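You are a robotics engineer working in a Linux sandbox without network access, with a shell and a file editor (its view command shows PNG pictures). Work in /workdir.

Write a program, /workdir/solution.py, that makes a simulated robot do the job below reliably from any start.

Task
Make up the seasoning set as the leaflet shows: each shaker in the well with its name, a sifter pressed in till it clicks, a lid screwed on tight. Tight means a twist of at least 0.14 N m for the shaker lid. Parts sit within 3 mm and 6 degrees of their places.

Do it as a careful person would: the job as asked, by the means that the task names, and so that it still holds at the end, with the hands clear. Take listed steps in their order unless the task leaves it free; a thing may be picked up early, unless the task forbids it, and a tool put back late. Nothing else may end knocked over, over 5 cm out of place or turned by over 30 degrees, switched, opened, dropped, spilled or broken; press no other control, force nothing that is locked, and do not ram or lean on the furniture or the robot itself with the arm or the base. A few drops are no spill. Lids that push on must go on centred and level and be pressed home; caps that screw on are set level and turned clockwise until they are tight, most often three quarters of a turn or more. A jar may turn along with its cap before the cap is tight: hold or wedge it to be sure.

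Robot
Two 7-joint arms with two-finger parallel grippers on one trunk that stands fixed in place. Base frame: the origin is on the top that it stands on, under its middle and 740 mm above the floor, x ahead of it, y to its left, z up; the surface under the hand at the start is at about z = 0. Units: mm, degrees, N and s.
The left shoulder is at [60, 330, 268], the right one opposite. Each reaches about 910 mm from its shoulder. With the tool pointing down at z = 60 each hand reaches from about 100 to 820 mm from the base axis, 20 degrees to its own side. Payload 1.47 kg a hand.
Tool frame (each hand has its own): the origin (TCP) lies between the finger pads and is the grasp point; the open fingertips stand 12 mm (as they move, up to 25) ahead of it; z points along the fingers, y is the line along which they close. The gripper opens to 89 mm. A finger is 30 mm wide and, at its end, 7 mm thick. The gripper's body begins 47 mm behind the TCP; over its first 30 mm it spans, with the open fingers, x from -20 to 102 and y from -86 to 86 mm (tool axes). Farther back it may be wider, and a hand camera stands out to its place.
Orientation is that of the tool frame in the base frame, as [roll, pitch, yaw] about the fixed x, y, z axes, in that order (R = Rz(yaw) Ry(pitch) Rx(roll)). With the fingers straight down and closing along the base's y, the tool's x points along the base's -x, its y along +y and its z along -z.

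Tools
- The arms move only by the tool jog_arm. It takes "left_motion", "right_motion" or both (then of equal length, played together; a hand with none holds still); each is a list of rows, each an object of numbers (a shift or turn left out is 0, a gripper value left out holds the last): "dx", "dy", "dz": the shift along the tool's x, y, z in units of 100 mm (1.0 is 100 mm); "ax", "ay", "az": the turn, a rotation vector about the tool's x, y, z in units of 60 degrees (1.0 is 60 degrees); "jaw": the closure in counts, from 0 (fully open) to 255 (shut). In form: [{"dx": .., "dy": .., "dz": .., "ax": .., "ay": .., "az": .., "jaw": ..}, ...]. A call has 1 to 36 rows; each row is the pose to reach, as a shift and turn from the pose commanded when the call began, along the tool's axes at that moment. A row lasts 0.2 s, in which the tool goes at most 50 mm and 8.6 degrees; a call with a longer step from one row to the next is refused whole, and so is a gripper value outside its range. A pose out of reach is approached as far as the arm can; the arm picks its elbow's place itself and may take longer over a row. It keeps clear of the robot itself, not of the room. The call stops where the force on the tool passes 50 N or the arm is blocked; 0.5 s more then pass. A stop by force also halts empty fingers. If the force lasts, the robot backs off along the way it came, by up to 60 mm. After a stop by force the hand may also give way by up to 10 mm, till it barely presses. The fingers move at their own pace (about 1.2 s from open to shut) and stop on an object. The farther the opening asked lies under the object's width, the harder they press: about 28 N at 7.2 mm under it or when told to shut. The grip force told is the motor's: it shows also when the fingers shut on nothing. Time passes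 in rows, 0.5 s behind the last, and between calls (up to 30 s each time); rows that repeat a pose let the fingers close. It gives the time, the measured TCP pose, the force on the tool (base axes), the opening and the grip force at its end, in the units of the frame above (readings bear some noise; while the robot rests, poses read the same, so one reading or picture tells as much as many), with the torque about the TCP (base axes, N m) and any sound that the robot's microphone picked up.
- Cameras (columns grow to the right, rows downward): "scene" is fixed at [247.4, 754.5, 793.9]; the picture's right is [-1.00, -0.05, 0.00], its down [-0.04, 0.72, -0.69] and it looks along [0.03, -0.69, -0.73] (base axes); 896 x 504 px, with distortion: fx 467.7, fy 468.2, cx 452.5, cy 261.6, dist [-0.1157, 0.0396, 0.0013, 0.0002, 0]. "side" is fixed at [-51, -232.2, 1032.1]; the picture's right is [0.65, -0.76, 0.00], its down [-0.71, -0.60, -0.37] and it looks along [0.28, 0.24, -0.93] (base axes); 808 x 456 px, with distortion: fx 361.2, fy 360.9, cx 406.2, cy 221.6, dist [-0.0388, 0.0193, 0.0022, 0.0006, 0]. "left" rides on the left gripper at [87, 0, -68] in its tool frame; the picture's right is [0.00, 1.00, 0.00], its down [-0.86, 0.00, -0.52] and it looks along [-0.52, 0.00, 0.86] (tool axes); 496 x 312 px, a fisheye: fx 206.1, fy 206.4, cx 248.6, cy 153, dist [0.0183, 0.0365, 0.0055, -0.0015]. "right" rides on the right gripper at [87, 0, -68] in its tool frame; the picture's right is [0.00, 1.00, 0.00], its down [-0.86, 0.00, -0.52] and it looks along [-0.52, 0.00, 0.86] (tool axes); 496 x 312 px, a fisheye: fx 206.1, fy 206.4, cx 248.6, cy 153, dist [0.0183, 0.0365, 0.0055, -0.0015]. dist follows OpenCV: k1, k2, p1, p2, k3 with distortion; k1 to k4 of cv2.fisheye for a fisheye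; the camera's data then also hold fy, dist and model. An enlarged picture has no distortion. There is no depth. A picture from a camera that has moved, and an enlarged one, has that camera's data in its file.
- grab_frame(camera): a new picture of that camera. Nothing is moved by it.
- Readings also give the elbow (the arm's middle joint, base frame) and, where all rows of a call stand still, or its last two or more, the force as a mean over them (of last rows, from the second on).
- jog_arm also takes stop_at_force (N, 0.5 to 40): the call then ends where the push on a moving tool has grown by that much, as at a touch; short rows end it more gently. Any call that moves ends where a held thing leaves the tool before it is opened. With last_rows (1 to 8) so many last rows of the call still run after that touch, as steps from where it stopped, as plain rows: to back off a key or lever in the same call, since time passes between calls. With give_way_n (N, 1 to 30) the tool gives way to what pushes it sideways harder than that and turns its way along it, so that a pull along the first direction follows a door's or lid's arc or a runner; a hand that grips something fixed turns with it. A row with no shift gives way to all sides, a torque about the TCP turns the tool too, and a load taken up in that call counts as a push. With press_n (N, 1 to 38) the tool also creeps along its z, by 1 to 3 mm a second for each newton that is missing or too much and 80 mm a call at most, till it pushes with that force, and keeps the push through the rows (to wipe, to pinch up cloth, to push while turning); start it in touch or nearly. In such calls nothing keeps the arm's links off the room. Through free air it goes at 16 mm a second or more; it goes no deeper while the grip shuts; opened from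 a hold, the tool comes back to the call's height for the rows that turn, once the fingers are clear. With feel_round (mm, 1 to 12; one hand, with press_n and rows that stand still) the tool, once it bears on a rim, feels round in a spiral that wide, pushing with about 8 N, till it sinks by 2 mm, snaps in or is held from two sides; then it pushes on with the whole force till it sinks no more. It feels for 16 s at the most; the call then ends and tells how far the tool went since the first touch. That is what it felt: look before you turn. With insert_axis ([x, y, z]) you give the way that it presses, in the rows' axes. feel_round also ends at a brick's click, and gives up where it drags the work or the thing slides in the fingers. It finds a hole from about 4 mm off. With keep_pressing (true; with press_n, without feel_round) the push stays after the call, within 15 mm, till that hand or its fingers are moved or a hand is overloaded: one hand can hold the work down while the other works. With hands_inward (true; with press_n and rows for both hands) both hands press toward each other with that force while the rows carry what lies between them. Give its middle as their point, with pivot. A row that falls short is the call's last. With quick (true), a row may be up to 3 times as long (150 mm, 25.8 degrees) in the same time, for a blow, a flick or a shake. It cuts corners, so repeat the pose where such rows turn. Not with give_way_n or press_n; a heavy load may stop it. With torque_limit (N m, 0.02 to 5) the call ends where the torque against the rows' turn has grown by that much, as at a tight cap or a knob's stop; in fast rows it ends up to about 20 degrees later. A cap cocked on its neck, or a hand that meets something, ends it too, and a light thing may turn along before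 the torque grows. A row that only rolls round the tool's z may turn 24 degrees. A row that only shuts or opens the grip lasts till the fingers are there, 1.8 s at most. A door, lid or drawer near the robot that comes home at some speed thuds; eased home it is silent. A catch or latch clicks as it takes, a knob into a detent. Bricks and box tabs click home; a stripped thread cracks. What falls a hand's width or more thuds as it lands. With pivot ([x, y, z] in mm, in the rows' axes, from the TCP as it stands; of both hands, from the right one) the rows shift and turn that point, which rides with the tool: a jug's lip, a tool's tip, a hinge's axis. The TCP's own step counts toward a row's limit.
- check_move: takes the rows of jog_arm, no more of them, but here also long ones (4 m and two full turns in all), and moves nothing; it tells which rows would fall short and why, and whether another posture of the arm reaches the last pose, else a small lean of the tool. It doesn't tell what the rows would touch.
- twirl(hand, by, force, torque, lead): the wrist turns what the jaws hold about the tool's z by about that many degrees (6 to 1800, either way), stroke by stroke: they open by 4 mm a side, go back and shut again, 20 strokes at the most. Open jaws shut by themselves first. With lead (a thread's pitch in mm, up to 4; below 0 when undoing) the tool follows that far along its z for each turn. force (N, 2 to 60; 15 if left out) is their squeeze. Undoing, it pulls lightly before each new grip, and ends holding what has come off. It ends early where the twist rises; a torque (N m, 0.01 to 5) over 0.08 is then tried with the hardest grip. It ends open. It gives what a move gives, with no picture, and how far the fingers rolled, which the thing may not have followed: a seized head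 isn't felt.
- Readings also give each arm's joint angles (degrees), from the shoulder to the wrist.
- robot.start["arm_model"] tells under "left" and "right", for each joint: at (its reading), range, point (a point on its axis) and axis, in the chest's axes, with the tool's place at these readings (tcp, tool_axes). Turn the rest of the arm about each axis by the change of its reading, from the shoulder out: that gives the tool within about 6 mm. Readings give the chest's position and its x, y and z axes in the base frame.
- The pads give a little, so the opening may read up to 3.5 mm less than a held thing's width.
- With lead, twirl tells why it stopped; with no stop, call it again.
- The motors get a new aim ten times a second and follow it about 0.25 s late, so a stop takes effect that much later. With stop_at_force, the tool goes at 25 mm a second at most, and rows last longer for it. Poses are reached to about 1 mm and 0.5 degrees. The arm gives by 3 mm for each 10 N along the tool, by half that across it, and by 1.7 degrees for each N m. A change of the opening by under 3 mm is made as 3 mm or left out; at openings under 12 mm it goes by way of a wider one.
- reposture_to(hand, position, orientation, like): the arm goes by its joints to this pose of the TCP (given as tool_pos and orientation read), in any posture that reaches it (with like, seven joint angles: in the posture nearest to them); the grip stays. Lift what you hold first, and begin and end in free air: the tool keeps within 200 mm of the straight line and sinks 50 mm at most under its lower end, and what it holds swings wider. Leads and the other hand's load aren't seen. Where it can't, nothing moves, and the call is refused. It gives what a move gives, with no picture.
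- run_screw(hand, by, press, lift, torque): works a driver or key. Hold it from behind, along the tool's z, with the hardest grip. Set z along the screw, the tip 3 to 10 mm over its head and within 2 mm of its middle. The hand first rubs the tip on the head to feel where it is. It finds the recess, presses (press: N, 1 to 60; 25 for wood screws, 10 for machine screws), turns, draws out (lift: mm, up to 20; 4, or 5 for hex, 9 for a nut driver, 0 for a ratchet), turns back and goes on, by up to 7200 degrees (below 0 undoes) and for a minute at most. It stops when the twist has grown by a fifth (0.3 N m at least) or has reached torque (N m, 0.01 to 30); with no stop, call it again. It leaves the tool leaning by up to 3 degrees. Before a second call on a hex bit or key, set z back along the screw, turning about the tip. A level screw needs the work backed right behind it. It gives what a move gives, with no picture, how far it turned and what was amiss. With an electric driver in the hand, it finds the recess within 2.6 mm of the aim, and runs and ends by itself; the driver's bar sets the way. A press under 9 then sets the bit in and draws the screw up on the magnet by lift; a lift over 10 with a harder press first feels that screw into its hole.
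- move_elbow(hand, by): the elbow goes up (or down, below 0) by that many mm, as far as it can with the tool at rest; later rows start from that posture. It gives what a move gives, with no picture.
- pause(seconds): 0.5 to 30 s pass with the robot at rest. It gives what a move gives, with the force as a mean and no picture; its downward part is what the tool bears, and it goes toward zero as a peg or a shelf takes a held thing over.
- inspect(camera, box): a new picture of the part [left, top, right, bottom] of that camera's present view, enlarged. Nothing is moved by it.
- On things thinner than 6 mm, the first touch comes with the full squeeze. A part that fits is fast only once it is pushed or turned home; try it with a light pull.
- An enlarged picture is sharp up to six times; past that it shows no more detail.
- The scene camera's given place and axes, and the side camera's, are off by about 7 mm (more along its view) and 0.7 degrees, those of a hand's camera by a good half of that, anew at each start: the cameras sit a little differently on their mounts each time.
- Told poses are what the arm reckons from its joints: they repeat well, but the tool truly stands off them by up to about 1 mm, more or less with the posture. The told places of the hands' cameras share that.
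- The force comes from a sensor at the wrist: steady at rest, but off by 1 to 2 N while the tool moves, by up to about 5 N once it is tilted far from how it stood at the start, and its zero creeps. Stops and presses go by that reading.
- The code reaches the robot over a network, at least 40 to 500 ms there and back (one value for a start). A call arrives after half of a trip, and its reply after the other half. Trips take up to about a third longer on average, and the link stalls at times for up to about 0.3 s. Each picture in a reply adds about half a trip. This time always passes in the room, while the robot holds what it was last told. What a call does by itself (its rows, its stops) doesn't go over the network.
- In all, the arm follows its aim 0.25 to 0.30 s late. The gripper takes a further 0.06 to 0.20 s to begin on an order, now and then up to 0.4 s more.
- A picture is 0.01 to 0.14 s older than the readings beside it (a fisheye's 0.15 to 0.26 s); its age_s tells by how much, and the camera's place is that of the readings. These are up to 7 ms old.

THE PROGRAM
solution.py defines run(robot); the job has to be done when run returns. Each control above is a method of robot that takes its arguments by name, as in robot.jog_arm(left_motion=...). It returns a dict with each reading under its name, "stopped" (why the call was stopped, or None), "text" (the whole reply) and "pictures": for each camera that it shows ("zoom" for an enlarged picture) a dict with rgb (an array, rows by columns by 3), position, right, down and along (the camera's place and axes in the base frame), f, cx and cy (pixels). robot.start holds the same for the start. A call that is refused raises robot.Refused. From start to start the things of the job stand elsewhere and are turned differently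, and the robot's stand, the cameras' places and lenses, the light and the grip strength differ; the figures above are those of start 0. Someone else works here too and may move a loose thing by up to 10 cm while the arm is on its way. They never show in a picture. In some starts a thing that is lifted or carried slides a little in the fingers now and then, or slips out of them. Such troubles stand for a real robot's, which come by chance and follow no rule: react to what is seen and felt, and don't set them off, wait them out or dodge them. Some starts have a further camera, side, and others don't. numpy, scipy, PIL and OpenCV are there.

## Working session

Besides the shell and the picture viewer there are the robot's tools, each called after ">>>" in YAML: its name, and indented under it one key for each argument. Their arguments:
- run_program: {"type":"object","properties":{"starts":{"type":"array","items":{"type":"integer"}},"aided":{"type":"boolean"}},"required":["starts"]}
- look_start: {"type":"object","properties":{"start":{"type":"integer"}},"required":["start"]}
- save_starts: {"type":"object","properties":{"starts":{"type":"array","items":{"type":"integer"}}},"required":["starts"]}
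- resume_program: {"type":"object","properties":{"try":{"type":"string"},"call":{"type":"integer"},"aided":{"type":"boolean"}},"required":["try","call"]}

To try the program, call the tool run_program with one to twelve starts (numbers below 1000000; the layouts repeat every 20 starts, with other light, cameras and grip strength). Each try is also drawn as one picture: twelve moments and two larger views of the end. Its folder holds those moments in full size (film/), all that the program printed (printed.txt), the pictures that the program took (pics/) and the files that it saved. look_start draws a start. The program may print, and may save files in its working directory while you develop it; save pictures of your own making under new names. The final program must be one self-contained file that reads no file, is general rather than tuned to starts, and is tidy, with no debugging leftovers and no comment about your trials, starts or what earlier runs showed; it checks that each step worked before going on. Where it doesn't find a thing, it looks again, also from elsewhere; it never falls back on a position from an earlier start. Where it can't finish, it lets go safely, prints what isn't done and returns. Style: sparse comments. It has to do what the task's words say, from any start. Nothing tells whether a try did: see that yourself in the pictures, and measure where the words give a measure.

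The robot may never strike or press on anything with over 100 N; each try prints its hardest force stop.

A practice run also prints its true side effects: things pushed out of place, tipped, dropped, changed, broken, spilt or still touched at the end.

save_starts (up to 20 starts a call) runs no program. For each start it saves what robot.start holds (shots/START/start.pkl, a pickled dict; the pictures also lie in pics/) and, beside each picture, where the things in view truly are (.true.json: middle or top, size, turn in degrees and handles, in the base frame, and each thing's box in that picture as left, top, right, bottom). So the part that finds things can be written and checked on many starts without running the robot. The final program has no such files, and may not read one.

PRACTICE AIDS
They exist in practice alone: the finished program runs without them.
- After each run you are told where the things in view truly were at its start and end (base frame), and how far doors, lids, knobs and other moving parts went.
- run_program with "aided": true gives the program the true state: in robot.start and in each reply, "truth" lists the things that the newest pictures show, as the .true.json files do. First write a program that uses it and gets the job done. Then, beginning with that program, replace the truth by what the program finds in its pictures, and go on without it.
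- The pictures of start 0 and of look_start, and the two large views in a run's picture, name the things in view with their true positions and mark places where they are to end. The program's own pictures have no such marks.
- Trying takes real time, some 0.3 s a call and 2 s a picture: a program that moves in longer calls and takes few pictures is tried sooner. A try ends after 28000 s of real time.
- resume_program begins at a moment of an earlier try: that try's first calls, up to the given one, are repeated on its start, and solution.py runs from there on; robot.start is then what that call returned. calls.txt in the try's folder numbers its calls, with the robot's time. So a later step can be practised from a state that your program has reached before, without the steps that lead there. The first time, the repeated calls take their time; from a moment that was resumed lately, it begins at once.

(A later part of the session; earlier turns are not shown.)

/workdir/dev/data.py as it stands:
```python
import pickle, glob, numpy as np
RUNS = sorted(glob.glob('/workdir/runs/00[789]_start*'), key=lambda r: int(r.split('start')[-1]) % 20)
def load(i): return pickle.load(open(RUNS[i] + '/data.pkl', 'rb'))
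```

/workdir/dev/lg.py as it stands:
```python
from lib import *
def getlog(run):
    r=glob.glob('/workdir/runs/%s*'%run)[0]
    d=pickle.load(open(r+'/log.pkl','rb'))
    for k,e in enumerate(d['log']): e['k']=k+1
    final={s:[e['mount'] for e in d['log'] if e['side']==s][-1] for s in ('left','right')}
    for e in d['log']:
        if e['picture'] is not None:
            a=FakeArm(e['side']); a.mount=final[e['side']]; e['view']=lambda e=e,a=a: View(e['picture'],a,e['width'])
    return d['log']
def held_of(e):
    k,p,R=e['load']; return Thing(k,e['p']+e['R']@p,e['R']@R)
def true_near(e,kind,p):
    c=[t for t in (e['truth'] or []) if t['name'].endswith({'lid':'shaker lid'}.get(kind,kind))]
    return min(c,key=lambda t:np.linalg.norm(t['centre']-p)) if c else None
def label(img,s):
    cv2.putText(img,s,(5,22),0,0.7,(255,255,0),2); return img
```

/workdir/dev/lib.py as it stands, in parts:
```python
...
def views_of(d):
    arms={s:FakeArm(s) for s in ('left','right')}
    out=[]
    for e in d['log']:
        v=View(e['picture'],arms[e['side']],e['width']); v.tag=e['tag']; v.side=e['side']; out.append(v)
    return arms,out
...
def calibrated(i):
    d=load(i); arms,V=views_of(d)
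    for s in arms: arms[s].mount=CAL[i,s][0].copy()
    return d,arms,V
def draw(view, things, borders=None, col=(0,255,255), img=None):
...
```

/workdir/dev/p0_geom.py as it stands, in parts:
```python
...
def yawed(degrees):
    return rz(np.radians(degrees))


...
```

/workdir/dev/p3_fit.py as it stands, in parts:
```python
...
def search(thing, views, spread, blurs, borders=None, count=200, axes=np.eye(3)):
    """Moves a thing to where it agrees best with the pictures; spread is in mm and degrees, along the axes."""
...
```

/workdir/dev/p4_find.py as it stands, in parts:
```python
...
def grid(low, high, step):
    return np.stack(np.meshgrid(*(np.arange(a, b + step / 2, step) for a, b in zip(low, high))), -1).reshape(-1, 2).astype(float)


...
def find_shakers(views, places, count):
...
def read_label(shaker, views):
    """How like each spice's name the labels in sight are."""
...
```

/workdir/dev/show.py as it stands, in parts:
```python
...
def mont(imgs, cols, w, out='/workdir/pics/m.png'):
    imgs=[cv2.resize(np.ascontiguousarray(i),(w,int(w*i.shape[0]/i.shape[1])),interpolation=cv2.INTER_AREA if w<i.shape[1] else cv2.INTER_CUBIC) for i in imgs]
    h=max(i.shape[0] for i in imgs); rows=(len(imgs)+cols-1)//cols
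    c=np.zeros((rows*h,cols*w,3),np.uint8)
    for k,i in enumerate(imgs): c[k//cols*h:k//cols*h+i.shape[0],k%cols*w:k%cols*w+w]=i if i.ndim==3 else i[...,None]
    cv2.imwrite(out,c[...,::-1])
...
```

```bash
mkdir -p /workdir/bak && cd /workdir && cp -r dev/p[0-6]_*.py bak/ && ls runs && cd dev && cat show.py t1.py t2.py && grep -v '^   #' ../runs/013_start0*/printed.txt | cut -c1-220 | head -90
```

```text
002_start12
003_start2
004_start0
005_start3
006_start18
007_start0
007_start13
008_start101
008_start102
008_start103
008_start104
008_start105
008_start106
008_start107
008_start108
008_start109
008_start110
008_start111
008_start112
009_start114
009_start115
009_start116
009_start117
009_start118
009_start119
010_start108
011_start108
012_start3
013_start0
013_start13
013_start3
014_start3
015_start3
016_start3
import sys; sys.path.insert(0,'/workdir/dev')
from data import *
import cv2
def mont(imgs, cols, w, out='/workdir/pics/m.png'):
    imgs=[cv2.resize(np.ascontiguousarray(i),(w,int(w*i.shape[0]/i.shape[1])),interpolation=cv2.INTER_AREA if w<i.shape[1] else cv2.INTER_CUBIC) for i in imgs]
    h=max(i.shape[0] for i in imgs); rows=(len(imgs)+cols-1)//cols
    c=np.zeros((rows*h,cols*w,3),np.uint8)
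    for k,i in enumerate(imgs): c[k//cols*h:k//cols*h+i.shape[0],k%cols*w:k%cols*w+w]=i if i.ndim==3 else i[...,None]
    cv2.imwrite(out,c[...,::-1])
if __name__=='__main__':
    d=load(int(sys.argv[1]))
    mont([e['picture']['rgb'] for e in d['log'] if any(t in e['tag'] for t in sys.argv[2].split(','))], int(sys.argv[3]), int(sys.argv[4]), '/workdir/pics/m.png')
from lg import *
for run in ('013_start3','013_start13'):
    L=getlog(run); n=0
    for e in L:
        if e['picture'] is None or e['load'] is None: continue
        kind=e['load'][0]
        if 'gauge_seat/picture' in e['where'] and kind!='shaker' and e['k']<(700 if run=='013_start3' else 2000):
            v=e['view'](); aim=held_of(e).p+50*e['R'][:,0]
            s=see_level(Thing('neck',at_height(aim,82)) if kind=='sifter' else Thing('sifter',at_height(aim,80.5)),v,8)
            print(e['k'],s.kind,s.p,'%.2f'%s.match,true_near(e,'shaker',s.p)['centre'])
        if 'gauge_load/picture' in e['where'] and kind=='lid' and e['k']<(700 if run=='013_start3' else 2000):
            s=see_held(held_of(e),e['view'](),e['R']); print('    ',e['k'],'held',(s.p-e['p'])@e['R'],'%.1f %.2f'%(s.tilt,s.match))
from lg import *
import lib
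ims=[]
D=lib.distinct; lib.distinct=lambda T,l,a: D(T,-1,a)
for run,a,b in (('013_start0',98,108),('013_start13',330,460)):
    L=getlog(run); P=[e for e in L[a:b] if e['picture'] is not None and 'look_round' in e['where']]
    for e1,e2 in zip(P[::2],P[1::2]):
        V=[e1['view'](),e2['view']()]
        c={'013_start0':np.array([443.7,433,22]),'013_start13':np.array([417,512,21.] if e1['k']<345 else [487,514,21.])}[run]
        r=130 if 'seek' in e1['where'] else 16
        F=find_shakers(V,grid(c[:2]-r,c[:2]+r,8),8 if r>20 else 3)
        print(e1['k'],e1['where'][:20],true_near(e1,'shaker',c)['centre'])
        G=[]
        for t in F:
            f=fit(t,V,(2,2,2,4,4,4)); G.append(f); print('    ',t.p,'%.0f s%.2f m%.2f'%(t.tilt,t.score,f.match),read_label(f,V))
        if e1['k']!=398: ims+=[label(draw(v,G[:1]),str(e1['k'])) for v in V]
mont(ims,4,500)
#97 t127 cpu15.2 survey: {'garlic': 0, 'paprika': 1, 'basil': 2, 'pepper': 3} [-4.7 -0.4 -0.   0.5 -0.3  1.3] [-2.9 -1.   3.9 -0.1  0.1 -0.4]
  block [307.9  76.5  15. ] tilt 0.0 yaw -95.6 s0.00 m0.90
  leaflet [538.2 205.7 132.3] tilt 27.0 yaw -89.6 s0.77 m0.41
  shaker board [309.9 378.5   5. ] tilt 0.0 yaw 4.7 s1.58 m0.33
  lid board [ 325.3 -216.7    5. ] tilt 0.0 yaw -0.4 s1.44 m0.72
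  shaker [257.6 427.5  47.3] tilt 0.7 yaw -10.6 s0.81 m0.00
  shaker [319.9 446.8  47.8] tilt 0.4 yaw 10.5 s0.60 m0.00
  shaker [263.4 291.3  46.9] tilt 1.4 yaw -0.4 s0.44 m0.00
  shaker [443.7 433.   22.7] tilt 91.8 yaw 148.1 s0.34 m0.00
  sifter [ 253.7 -144.2   15.9] tilt 1.2 yaw 29.9 s0.87 m0.87
  sifter [ 313.3 -208.8   15.8] tilt 1.5 yaw 49.4 s0.83 m0.83
  sifter [ 354.  -120.8   16. ] tilt 0.3 yaw -1.0 s0.83 m0.83
  lid [ 219.2 -322.1   15.5] tilt 18.3 yaw -120.1 s0.79 m0.79
  lid [ 424.5 -144.4   20.1] tilt 2.4 yaw 5.6 s0.65 m0.65
  sifter [ 125.9 -240.5    5.8] tilt 1.3 yaw 17.2 s0.63 m0.63
  lid [ 428.1 -277.9   19.8] tilt 2.6 yaw -0.3 s0.59 m0.59
  lid [ 297.8 -275.2   19.9] tilt 2.0 yaw -3.5 s0.59 m0.59
a shaker's label is not readable
#117 t167 cpu0.4 examine: left garlic [320.7 444.6  45.2] tilt 0.0 yaw 10.7 s0.28 m0.84 | truth garlic shaker d=[-0.3  1.6 -0.8] tilt 0 yaw -81.0
#124 t179 cpu0.0 take: left p [320.9 444.8  66.8] head 11 slant 0 w 42.1 load [-0.2  0.  21.7] lean [0. 0.]
#132 t189 cpu0.4 gauge_load: load [-0.6 -0.8 21.5] lean [0.7 0.4] | truth garlic shaker d=[ 0.8  0.9 -0.7] tilt 0 yaw -95.0
#133 t189 cpu0.1 gauge_seat: garlic [329.8 191.8  44.7] head -6
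   felt down to [330.  191.4  64.3] short of goal [ 0.2 -0.5 22.6] F [-0.2, -0.3, -1.5]  | truth garlic shaker d=[-0.   0.4 -0.7] tilt 1 yaw -95.0
the garlic did not go in
#140 t199 cpu0.4 gauge_load: load [-0.4 -1.  21.2] lean [0.6 0.4] | truth garlic shaker d=[ 0.6  1.1 -0.2] tilt 1 yaw -97.0
#141 t199 cpu0.1 gauge_seat: garlic [329.9 191.7  44.8] head -7
   felt down to [330.  191.7  64.4] short of goal [ 0.  -0.1 22.7] F [-0.2, -0.3, -1.6]  | truth garlic shaker d=[ 1.   0.7 -0.6] tilt 1 yaw -96.0
the garlic did not go in
#148 t208 cpu0.4 gauge_load: load [-0.2 -1.  21.3] lean [0.7 0.3] | truth garlic shaker d=[ 0.5  1.1 -0.3] tilt 1 yaw -96.0
#149 t208 cpu0.1 gauge_seat: garlic [329.8 191.9  44.6] head -7
   felt down to [329.7 192.   64.4] short of goal [-0.2 -0.  22.7] F [0.4, -0.7, -0.5]  | truth garlic shaker d=[ 0.7  1.  -0.6] tilt 0 yaw -95.0
the garlic did not go in
#156 t218 cpu0.4 gauge_load: load [-0.4 -1.2 21.1] lean [0.6 0.3] | truth garlic shaker d=[ 1.   1.9 -0. ] tilt 1 yaw -97.0
#157 t218 cpu0.1 gauge_seat: garlic [330.  192.   44.7] head -7
   felt down to [330.4 192.1  64.6] short of goal [ 0.3  0.2 22.9] F [0.6, -1.4, -0.2]  | truth garlic shaker d=[ 0.4  1.1 -0.4] tilt 1 yaw -95.0
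the garlic did not go in
#176 t247 cpu0.3 put_down: garlic [365.7 330.2  46. ] tilt 0.0 yaw -118.5 s0.00 m0.00 slant 0
#182 t257 cpu0.4 examine: left garlic [364.9 333.3  45.3] tilt 0.0 yaw 61.7 s0.30 m0.78 | truth garlic shaker d=[-0.1  2.3 -0.7] tilt 0 yaw 151.0
#191 t273 cpu0.0 take: left p [365.  332.8  66.9] head -119 slant 0 w 42.1 load [ 0.4  0.  21.8] lean [0. 0.]
#196 t281 cpu0.4 gauge_load: load [ 2.5 -1.4 21.2] lean [0.3 0.1] | truth garlic shaker d=[ 0.3  1.2 -0.7] tilt 1 yaw -95.0
#197 t281 cpu0.1 gauge_seat: garlic [330.  191.9  44.8] head -6
   felt down to [329.7 191.8  63.4] short of goal [-0.2 -0.1 21.7] F [-0.3, -1.0, 0.2]  | truth garlic shaker d=[ 0.7  1.8 -0.6] tilt 1 yaw -95.0
the garlic did not go in
#205 t292 cpu0.4 gauge_load: load [ 2.5 -1.1 20.8] lean [0.2 0. ] | truth garlic shaker d=[0.9 1.6 0.1] tilt 1 yaw -96.0
#206 t292 cpu0.1 gauge_seat: garlic [330.1 191.8  44.9] head -7
   felt down to [330.1 191.7  64.3] short of goal [-0.  -0.1 22.4] F [0.2, -0.6, -1.6]  | truth garlic shaker d=[1.1 1.7 0.3] tilt 1 yaw -95.0
the garlic did not go in
#221 t310 cpu0.3 gauge_load: load [ 2.2 -1.1 21.5] lean [ 0.1 -0.1] | truth garlic shaker d=[ 1.1  1.3 -0.6] tilt 1 yaw -97.0
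#222 t310 cpu0.1 gauge_seat: garlic [329.9 192.   44.5] head -7
   felt down to [330.3 190.8  62.7] short of goal [ 0.3 -1.1 21.2] F [0.2, -1.4, -0.5]  | truth garlic shaker d=[ 0.3  0.8 -0.3] tilt 1 yaw -95.0
the garlic did not go in
#236 t326 cpu0.4 gauge_load: load [ 2.3 -0.8 21.6] lean [ 0.1 -0. ] | truth garlic shaker d=[ 1.3  1.  -1. ] tilt 1 yaw -97.0
#237 t326 cpu0.1 gauge_seat: garlic [329.9 191.7  44.6] head -7
   felt down to [330.3 190.9  63.4] short of goal [ 0.4 -0.7 21.8] F [0.1, -1.4, -1.0]  | truth garlic shaker d=[ 0.3  0.9 -0.6] tilt 1 yaw -96.0
the garlic did not go in
#248 t345 cpu0.3 put_down: garlic [365.9 329.8  46. ] tilt 0.0 yaw -148.3 s0.00 m0.00 slant 0
#254 t354 cpu0.4 examine: left garlic [365.7 331.   45.3] tilt 0.0 yaw 31.9 s0.24 m0.76 | truth garlic shaker d=[-0.3  2.  -0.7] tilt 0 yaw -59.0
#263 t370 cpu0.0 take: left p [365.8 330.2  66.5] head 122 slant 0 w 42.1 load [ 0.  -0.  21.2] lean [0. 0.]
#270 t379 cpu0.4 gauge_load: load [-0.3 -1.4 20.9] lean [0.6 0.1] | truth garlic shaker d=[ 0.5  1.5 -0.8] tilt 0 yaw 175.0
#271 t379 cpu0.1 gauge_seat: garlic [329.9 192.1  44.7] head -5
   felt down to [330.2 191.6  63.7] short of goal [ 0.3 -0.6 22. ] F [0.0, -0.6, -1.8]  | truth garlic shaker d=[ 0.2  1.6 -0.3] tilt 0 yaw 175.0
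the garlic did not go in
#283 t394 cpu0.4 gauge_load: load [-0.3 -1.  20.9] lean [ 0.5 -0. ] | truth garlic shaker d=[ 1.1  1.1 -0.1] tilt 1 yaw 174.0
#284 t394 cpu0.0 gauge_seat: garlic [329.9 191.8  44.9] head -7
   felt down to [330.4 191.1  63.2] short of goal [ 0.5 -0.6 21.3] F [0.4, -2.1, -0.9]  | truth garlic shaker d=[ 0.4  1.1 -0.8] tilt 1 yaw 175.0
the garlic did not go in
#299 t411 cpu0.3 gauge_load: load [-0.2 -1.1 20.9] lean [ 0.6 -0. ] | truth garlic shaker d=[ 1.1  1.2 -1. ] tilt 1 yaw 173.0
#300 t411 cpu0.1 gauge_seat: garlic [330.1 191.9  44.5] head -7
   felt down to [329.8 191.1  62.1] short of goal [-0.3 -0.8 20.6] F [-0.1, -1.3, -1.9]  | truth garlic shaker d=[ 0.8  1.1 -0.9] tilt 1 yaw 175.0
the garlic did not go in
#311 t425 cpu0.4 gauge_load: load [-0.4 -1.1 21.2] lean [0.5 0. ] | truth garlic shaker d=[ 1.1  1.5 -1.1] tilt 1 yaw 173.0
#312 t425 cpu0.1 gauge_seat: garlic [330.  191.9  44.5] head -7
   felt down to [330.3 191.2  63.2] short of goal [ 0.3 -0.7 21.7] F [0.1, -1.3, -0.6]  | truth garlic shaker d=[ 0.3  1.2 -0.8] tilt 1 yaw 175.0
the garlic did not go in
#327 t448 cpu0.3 put_down: garlic [365.1 330.8  46. ] tilt 0.0 yaw -28.5 s0.00 m0.00 slant 0
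#334 t460 cpu0.4 examine: left garlic [366.6 331.6  45.6] tilt 0.0 yaw 61.3 s0.21 m0.77 | truth garlic shaker d=[ 0.6  1.6 -0.4] tilt 0 yaw -119.0
#343 t476 cpu0.0 take: left p [366.6 330.9  67.3] head -119 slant 0 w 42.1 load [ 0.1  0.  22. ] lean [0. 0.]
#348 t483 cpu0.4 gauge_load: load [ 2.1 -1.4 21.8] lean [0.5 0.4] | truth garlic shaker d=[ 0.8  1.6 -1.1] tilt 0 yaw -5.0
#349 t483 cpu0.0 gauge_seat: garlic [329.9 192.1  44.5] head -6
   felt down to [330.1 191.6  63. ] short of goal [ 0.2 -0.6 21.4] F [-0.1, -0.8, -1.4]  | truth garlic shaker d=[ 0.1  1.6 -1. ] tilt 1 yaw -4.0
the garlic did not go in
#364 t501 cpu0.4 gauge_load: load [ 2.4 -1.  21.6] lean [0.5 0.4] | truth garlic shaker d=[ 1.2  1.8 -0.1] tilt 1 yaw -6.0
#365 t501 cpu0.1 gauge_seat: garlic [330.1 191.9  44.6] head -7
   felt down to [330.1 191.8  64.1] short of goal [-0.  -0.1 22.5] F [0.4, -1.4, -0.1]  | truth garlic shaker d=[1.1 0.8 0.1] tilt 1 yaw -5.0
the garlic did not go in
#372 t511 cpu0.3 gauge_load: load [ 2.  -0.8 21.7] lean [0.3 0.4] | truth garlic shaker d=[ 0.6  0.8 -0.2] tilt 1 yaw -6.0
#373 t511 cpu0.1 gauge_seat: garlic [330.  191.6  44.8] head -7
   felt down to [330.1 191.7  64. ] short of goal [ 0.2 -0.  22.2] F [0.2, -0.8, -1.3]  | truth garlic shaker d=[ 0.1  0.7 -1. ] tilt 0 yaw -5.0
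the garlic did not go in
#388 t528 cpu0.2 gauge_load: load [ 2.4 -1.  21.6] lean [0.4 0.3] | truth garlic shaker d=[ 0.5  1.  -0.6] tilt 1 yaw -7.0
```

```bash
cd /workdir/dev && cat > t1.py <<'E'
from lg import *
L=getlog('013_start0'); P=[e for e in L[96:112] if e['picture'] is not None and 'look_round' in e['where']]
print([(e['k'],e['side']) for e in P])
V=[e['view']() for e in P[:2]]
c=np.array([263.4,291.3,46.9])
F=find_shakers(V,grid(c[:2]-16,c[:2]+16,8),3)
ims=[]
for t in F[:1]:
    f=fit(t,V,(2,2,2,4,4,4)); print(f.p,f.tilt,f.yaw,f.match,read_label(f,V), true_near(P[0],'shaker',c))
    f.R=yawed(f.yaw); f.p[2]=46; f=fit(f,V,(2,2,0.3,0,0,2),(1.5,1));  print(f.p,f.tilt,f.yaw,f.match,read_label(f,V))
    ims+=[draw(v,[f]) for v in V]
    for v in V:
        print(read_label(f,[v]))
mont(ims,2,600)
E
python3 t1.py
```

```text
[(101, 'right'), (104, 'right')]
[263.6  285.93  45.69] 0.3850405421548959 0.6178745583121338 0.7964964411361763 [-0.09  0.22 -0.05  0.63] {'name': 'pepper shaker', 'centre': [262.0, 288.0, 46.0], 'size': [42.0, 42.0, 72.0], 'yaw': 1.0, 'tilt': 0, 'foot_top_z': [10.0, 82.0]}
[263.58 285.95  45.79] 0.0 0.7199334755739608 0.7850206072584536 [-0.03  0.27  0.06  0.38]
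[-0.09  0.24 -0.02  0.65]
[0.03 0.29 0.14 0.07]
```

View /workdir/pics/m.png

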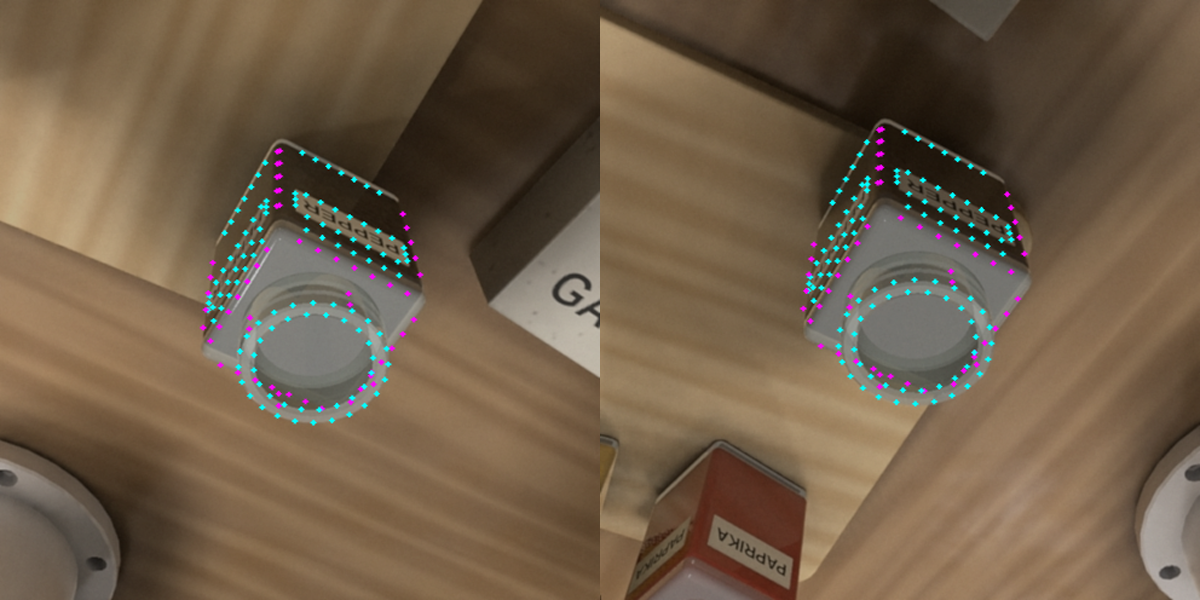

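```bash
cd /workdir/dev && cat > t1.py <<'E'
from lg import *
for run in ('013_start0','013_start3','013_start13'):
    L=getlog(run); n=0
    for i,e in enumerate(L):
        if e['args'].get('stop_at_force')==3.5 and e['load'] is not None:
            T=lambda e: np.array(eval(re.search(e['side']+r'_wrist_torque: (\[.*?\])',e['text']).group(1)))
            b=L[i-1]; dF=np.array(e['force'])-b['force']; dT=T(e)-T(b)
            h=held_of(e); t=true_near(e,h.kind,h.p); 
            s=[x for x in e['truth'] if x['name'].endswith('shaker')]; s=min(s,key=lambda x:np.linalg.norm(x['centre'][:2]-h.p[:2])) if s else None
            print(run,e['k'],h.kind,h.p,'dF',dF,'dT',dT*1000,t and t['centre'],s and s['centre'])
            n+=1
            if n>14: break
print(e['text'])
E
python3 t1.py
```

```text
013_start0 136 shaker [329.99 191.4   64.3 ] dF [-0.2  0.  -0.1] dT [  0. -20.   0.] [330.0, 191.0, 65.0] [330.0, 191.0, 65.0]
013_start0 144 shaker [330.04 191.66  64.41] dF [-0.1  0.2  0.2] dT [-20. -20.   0.] [329.0, 191.0, 65.0] [329.0, 191.0, 65.0]
013_start0 152 shaker [329.74 191.95  64.36] dF [ 0.5 -0.5  1.1] dT [-20.  40.   0.] [329.0, 191.0, 65.0] [329.0, 191.0, 65.0]
013_start0 168 shaker [330.42 192.13  64.59] dF [ 0.5 -1.   1. ] dT [30. 60. 10.] [330.0, 191.0, 65.0] [330.0, 191.0, 65.0]
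013_start0 201 shaker [329.72 191.79  63.42] dF [-0.6 -0.5  1.7] dT [-70. -50.  20.] [329.0, 190.0, 64.0] [329.0, 190.0, 64.0]
013_start0 217 shaker [330.12 191.66  64.32] dF [ 0.   0.  -0.2] dT [0. 0. 0.] [329.0, 190.0, 64.0] [329.0, 190.0, 64.0]
013_start0 232 shaker [330.34 190.81  62.72] dF [-0.8 -0.6  0.9] dT [ -90. -100.   20.] [330.0, 190.0, 63.0] [330.0, 190.0, 63.0]
013_start0 240 shaker [330.32 190.93  63.43] dF [-0.3 -1.1  0.9] dT [-20. -60.  10.] [330.0, 190.0, 64.0] [330.0, 190.0, 64.0]
013_start0 279 shaker [330.2  191.61  63.65] dF [ 0.  -0.2 -0.2] dT [ 30. -10.   0.] [330.0, 190.0, 64.0] [330.0, 190.0, 64.0]
013_start0 295 shaker [330.38 191.1   63.21] dF [ 0.1 -1.9  0.8] dT [30. 30. 20.] [330.0, 190.0, 64.0] [330.0, 190.0, 64.0]
013_start0 307 shaker [329.78 191.06  62.11] dF [-0.2 -0.4 -0.5] dT [-80.  20.  10.] [329.0, 190.0, 63.0] [329.0, 190.0, 63.0]
013_start0 319 shaker [330.34 191.22  63.21] dF [-0.1 -0.8  1. ] dT [ 30. -10.  10.] [330.0, 190.0, 64.0] [330.0, 190.0, 64.0]
013_start0 360 shaker [330.12 191.55  62.97] dF [-0.1 -0.2  0. ] dT [ 30. -20. -10.] [330.0, 190.0, 64.0] [330.0, 190.0, 64.0]
013_start0 368 shaker [330.08 191.78  64.1 ] dF [ 0.3 -0.7  0.9] dT [-70.  90.  10.] [329.0, 191.0, 64.0] [329.0, 191.0, 64.0]
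013_start0 384 shaker [330.15 191.67  64.  ] dF [ 0.  -0.3  0.2] dT [ 40. -10. -10.] [330.0, 191.0, 65.0] [330.0, 191.0, 65.0]
013_start3 138 shaker [315.41  67.21  46.65] dF [-0.4 -0.3  1.3] dT [ 70. -20.   0.] [316.0, 66.0, 46.0] [316.0, 66.0, 46.0]
013_start3 181 shaker [299.78 215.08  45.95] dF [0.3 0.  1.7] dT [-10.  80.   0.] [301.0, 215.0, 46.0] [301.0, 215.0, 46.0]
013_start3 220 shaker [307.8  140.9   46.39] dF [-0.5  0.4  1.7] dT [-50. -50.   0.] [308.0, 142.0, 46.0] [308.0, 142.0, 46.0]
013_start3 285 shaker [323.21  -8.74  47.24] dF [0.3 0.2 1.6] dT [-10.  50.  10.] [324.0, -8.0, 46.0] [324.0, -8.0, 46.0]
013_start3 315 sifter [299.95 214.31  86.08] dF [-0.3  0.3  0.2] dT [ 20.   0. -10.] [301.0, 215.0, 86.0] [301.0, 215.0, 46.0]
013_start3 375 sifter [308.85 141.09  86.47] dF [-0.5 -0.1  0.4] dT [50.  0.  0.] [310.0, 142.0, 86.0] [309.0, 142.0, 46.0]
013_start3 423 sifter [315.33  65.24  86.47] dF [-0.2  0.6  0.6] dT [-10. -30. -20.] [316.0, 65.0, 86.0] [316.0, 66.0, 46.0]
013_start3 483 sifter [322.97  -6.9   86.48] dF [0.2 0.  0.1] dT [  0. -50.   0.] [323.0, -8.0, 86.0] [324.0, -8.0, 46.0]
013_start3 542 lid [301.1  216.79  86.62] dF [-0.2  0.7  0.6] dT [-90. -20.   0.] [301.0, 215.0, 86.0] [301.0, 215.0, 46.0]
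013_start3 582 lid [308.3  142.63  86.04] dF [0.2 0.3 0.8] dT [-70.  20.  10.] [308.0, 142.0, 86.0] [308.0, 142.0, 46.0]
013_start3 614 lid [315.92  67.17  89.75] dF [-0.3  0.1 -0.4] dT [  40. -140.  -10.] [317.0, 66.0, 86.0] [316.0, 66.0, 46.0]
013_start13 146 shaker [265.05  42.5   46.17] dF [0.5 0.2 1.4] dT [-30.  70.   0.] [264.0, 42.0, 46.0] [264.0, 42.0, 46.0]
013_start13 174 shaker [268.57 117.42  46.15] dF [-0.1  0.4  1.5] dT [-40. -40.   0.] [269.0, 117.0, 46.0] [269.0, 117.0, 46.0]
013_start13 310 shaker [274.5  190.37  46.48] dF [ 0.  -0.2  2.2] dT [50. 10. 10.] [273.0, 191.0, 46.0] [273.0, 191.0, 46.0]
013_start13 555 shaker [277.74 267.75  45.62] dF [ 0.1 -0.3  1.5] dT [-60. -40.   0.] [278.0, 267.0, 46.0] [278.0, 267.0, 46.0]
013_start13 687 sifter [278.43 266.12  86.1 ] dF [-0.3 -0.8  0.7] dT [40.  0.  0.] [278.0, 268.0, 86.0] [278.0, 267.0, 46.0]
013_start13 742 sifter [274.52 191.02  86.45] dF [-0.3 -0.5  0.3] dT [20. 20.  0.] [274.0, 192.0, 86.0] [274.0, 192.0, 46.0]
013_start13 801 sifter [269.92 116.69  85.4 ] dF [-0.1 -0.1  0.1] dT [20.  0.  0.] [269.0, 117.0, 85.0] [269.0, 117.0, 46.0]
013_start13 879 sifter [264.53  42.95  83.96] dF [ 0.2 -0.1  0.6] dT [ 0. 60.  0.] [264.0, 42.0, 83.0] [264.0, 42.0, 46.0]
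013_start13 975 lid [287.45 270.    93.91] dF [ 0.5 -0.1  1.2] dT [  0.  40. -10.] [286.0, 271.0, 91.0] [278.0, 266.0, 46.0]
013_start13 1069 lid [274.51 192.22  85.71] dF [-0.4  0.4  0.7] dT [-60.   0.   0.] [274.0, 192.0, 86.0] [273.0, 192.0, 46.0]
time: 3121.5
left_tool_pos: [330.2, 559.1, 300.4]
left_orientation: [-179.9, -0.1, 30.0]
left_wrist_force: [1.4, -0.4, -1.2]
left_mean force: [1.34, -0.44, -0.97]
left_wrist_torque: [0.1, 0.19, -0.03]
left_gripper_width: 62.0
left_gripper_force: 0.0
left_joint angles: [-26.6, -24.9, -11.2, 128.7, -4.9, 75.8, -5.6]
left_elbow: [-12.8, 304.7, 554.9]
right_tool_pos: [439.9, -300.2, 299.3]
right_orientation: [-179.9, -0.1, 20.2]
right_wrist_force: [-0.3, 0.6, -0.5]
right_mean force: [-0.23, 0.67, -0.55]
right_wrist_torque: [-0.08, -0.03, 0.05]
right_gripper_width: 50.5
right_gripper_force: 0.0
right_joint angles: [9.4, -19.1, -4.2, 124.4, -1.4, 74.6, -14.4]
right_elbow: [15.1, -340.9, 562.1]
chest position: [-0.1, -0.0, 268.1]
chest axes: [[1.0, 0.0, 0.0], [0.0, 1.0, 0.0], [0.0, 0.0, 1.0]]
```

```bash
cd /workdir/dev && cat t_find.py data.py && cat > t1.py <<'E'
from lg import *
import lib
D=lib.distinct; lib.distinct=lambda T,l,a: D(T,-1,a)
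for i in [0,13]+list(range(101,113))+list(range(114,120)):
    d,arms,V=calibrated(i)
    V=[v for v in V if v.side=='left' and 'survey' in v.tag]
    if not V: print(i,set(v.tag for v in views_of(d)[1])); break
    T=[t for t in d['truth'] if t['name'].endswith(' shaker')]
    F=find_shakers(V,grid((90,110),(540,680),8),10)
    s=''
    for t in F:
        f=fit(t,V,(2,2,2,4,4,4)); e=min(np.linalg.norm(f.p-x['centre']) for x in T)
        s+=' [%s t%.0f s%.2f m%.2f]'%('OK' if e<8 else 'no%.0f'%e,f.tilt,t.score,f.match)
    print(i,s,flush=True)
E
python3 t1.py
```

```text
from lib import *
what=sys.argv[1]
for i in ([int(a) for a in sys.argv[2:]] or range(20)):
    d,arms,V=calibrated(i); t0=time.time(); line='%2d '%i
    VL=[v for v in V if v.side=='left' and v.tag=='survey']; VR=[v for v in V if v.side=='right' and v.tag=='survey']
    if what=='large':
        for a in arms.values(): a.mount[:]=0
        for kind,name,vs,lo,hi in (('block','seasoning block',VL,(150,-50),(450,300)),('leaflet','seasoning set leaflet',VL,(400,-100),(700,400)),('shaker board','shaker board',VL,(150,250),(450,600)),('lid board','lid board',VR,(150,-350),(450,0))):
            f=find_large(kind,vs,lo,hi); t=truth_of(d,name)[0]
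            e=(f.p-t['centre'])@yawed(t['yaw'])
            line+='| %s %s %.0f m%.2f '%(kind[:3],e[:2].round(),wrap(f.yaw-t['yaw'],90),f.match)
    if what=='shakers':
        F=find_shakers(VL,grid((130,200),(510,640),8),10); T=np.array([truth_of(d,n+' shaker')[0]['centre'] for n in SPICES])
        for f in sorted(F,key=lambda f:-f.score):
            e=np.linalg.norm(T-f.p,axis=1); k=e.argmin(); line+=' %s%.2f'%(SPICES[k][:2].upper() if e[k]<5 else SPICES[k][:2] if e[k]<45 else '--',f.score)
    if what=='caps':
        F=find_caps(VR,grid((20,-400),(500,100),6),12); T=truth_of(d,'sifter')+truth_of(d,'shaker lid'); P=np.array([t['centre'] for t in T])
        for s,l in F:
            e=np.linalg.norm(P-l.p,axis=1); k=e.argmin(); f=s if k<4 else l
            line+=' %s(%.1f,%.1f)'%('SL'[int(k>3)]+('' if np.linalg.norm(P[k]-f.p)<5 else '!') if e[k]<25 else '-',holes_show(s,VR),l.match)
    print(line,'%.0fs'%(time.time()-t0))
import pickle, glob, numpy as np
RUNS = sorted(glob.glob('/workdir/runs/00[789]_start*'), key=lambda r: int(r.split('start')[-1]) % 20)
def load(i): return pickle.load(open(RUNS[i] + '/data.pkl', 'rb'))
0  [OK t0 s0.90 m0.45] [OK t1 s0.59 m0.63] [OK t1 s0.51 m0.41] [OK t91 s0.31 m0.47]
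13  [OK t0 s0.89 m0.52] [OK t0 s0.81 m0.58] [OK t91 s0.58 m0.61] [OK t90 s0.36 m0.70]Traceback (most recent call last):
  File "/workdir/dev/t1.py", line 5, in <module>
    d,arms,V=calibrated(i)
             ~~~~~~~~~~^^^
  File "/workdir/dev/lib.py", line 26, in calibrated
    d=load(i); arms,V=views_of(d)
  File "/workdir/dev/data.py", line 3, in load
    def load(i): return pickle.load(open(RUNS[i] + '/data.pkl', 'rb'))
                                         ~~~~^^^
IndexError: list index out of range
```

```bash
cd /workdir/dev && sed -i 's/for i in \[0,13\]+.*/for i in range(20):/; s/D(T,-1,a)/D(T,-9,a)/' t1.py && python3 t1.py
```

```text
0  [OK t0 s0.90 m0.45] [OK t1 s0.59 m0.63] [OK t1 s0.51 m0.41] [OK t91 s0.31 m0.47]
1  [OK t1 s0.95 m0.59] [OK t0 s0.87 m0.51] [OK t1 s0.82 m0.53] [OK t90 s0.68 m0.66]
2  [OK t0 s0.79 m0.47] [OK t0 s0.74 m0.55] [OK t0 s0.70 m0.54] [OK t0 s0.48 m0.44]
3  [OK t1 s0.93 m0.46] [OK t1 s0.68 m0.51] [OK t0 s0.65 m0.49] [OK t1 s0.61 m0.43]
4  [OK t0 s0.77 m0.47] [OK t0 s0.61 m0.54] [OK t0 s0.59 m0.53] [OK t1 s0.48 m0.46]
5  [OK t1 s0.62 m0.49] [OK t1 s0.50 m0.41] [OK t1 s0.49 m0.39] [OK t1 s0.30 m0.43]
6  [OK t2 s0.60 m0.40] [OK t0 s0.57 m0.42] [OK t1 s0.52 m0.41] [OK t0 s0.45 m0.44]
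7  [OK t0 s0.72 m0.52] [OK t1 s0.68 m0.50] [OK t0 s0.66 m0.54] [OK t91 s0.25 m0.53]
8  [OK t0 s0.98 m0.62] [OK t0 s0.81 m0.63] [OK t0 s0.68 m0.62] [OK t0 s0.40 m0.63]
9  [OK t0 s0.75 m0.47] [OK t1 s0.72 m0.50] [OK t1 s0.61 m0.48] [OK t0 s0.55 m0.45]
10  [OK t0 s0.74 m0.48] [OK t0 s0.59 m0.49] [OK t0 s0.53 m0.41] [OK t1 s0.30 m0.39]
11  [OK t0 s0.79 m0.57] [OK t1 s0.68 m0.53] [OK t90 s0.60 m0.60] [OK t0 s0.60 m0.47]
12  [OK t0 s0.65 m0.55] [OK t0 s0.53 m0.61] [OK t1 s0.53 m0.46] [OK t75 s0.46 m0.52]
13  [OK t0 s0.89 m0.52] [OK t0 s0.81 m0.58] [OK t91 s0.58 m0.61] [OK t90 s0.36 m0.70]
14  [OK t1 s0.89 m0.56] [OK t0 s0.70 m0.56] [OK t1 s0.55 m0.49] [OK t20 s0.52 m0.60]
15  [OK t1 s0.86 m0.44] [OK t0 s0.68 m0.51] [OK t92 s0.21 m0.48]
16  [OK t0 s0.89 m0.60] [OK t0 s0.83 m0.61] [OK t0 s0.76 m0.67] [OK t1 s0.48 m0.47]
17  [OK t1 s0.60 m0.50] [OK t1 s0.60 m0.47] [OK t90 s0.33 m0.43] [OK t53 s0.29 m0.49]
18  [OK t0 s1.05 m0.62] [OK t0 s0.79 m0.68] [OK t0 s0.78 m0.57] [OK t0 s0.76 m0.54]
19  [OK t0 s0.74 m0.47] [OK t0 s0.64 m0.51] [OK t1 s0.44 m0.55] [OK t91 s0.29 m0.49]
```

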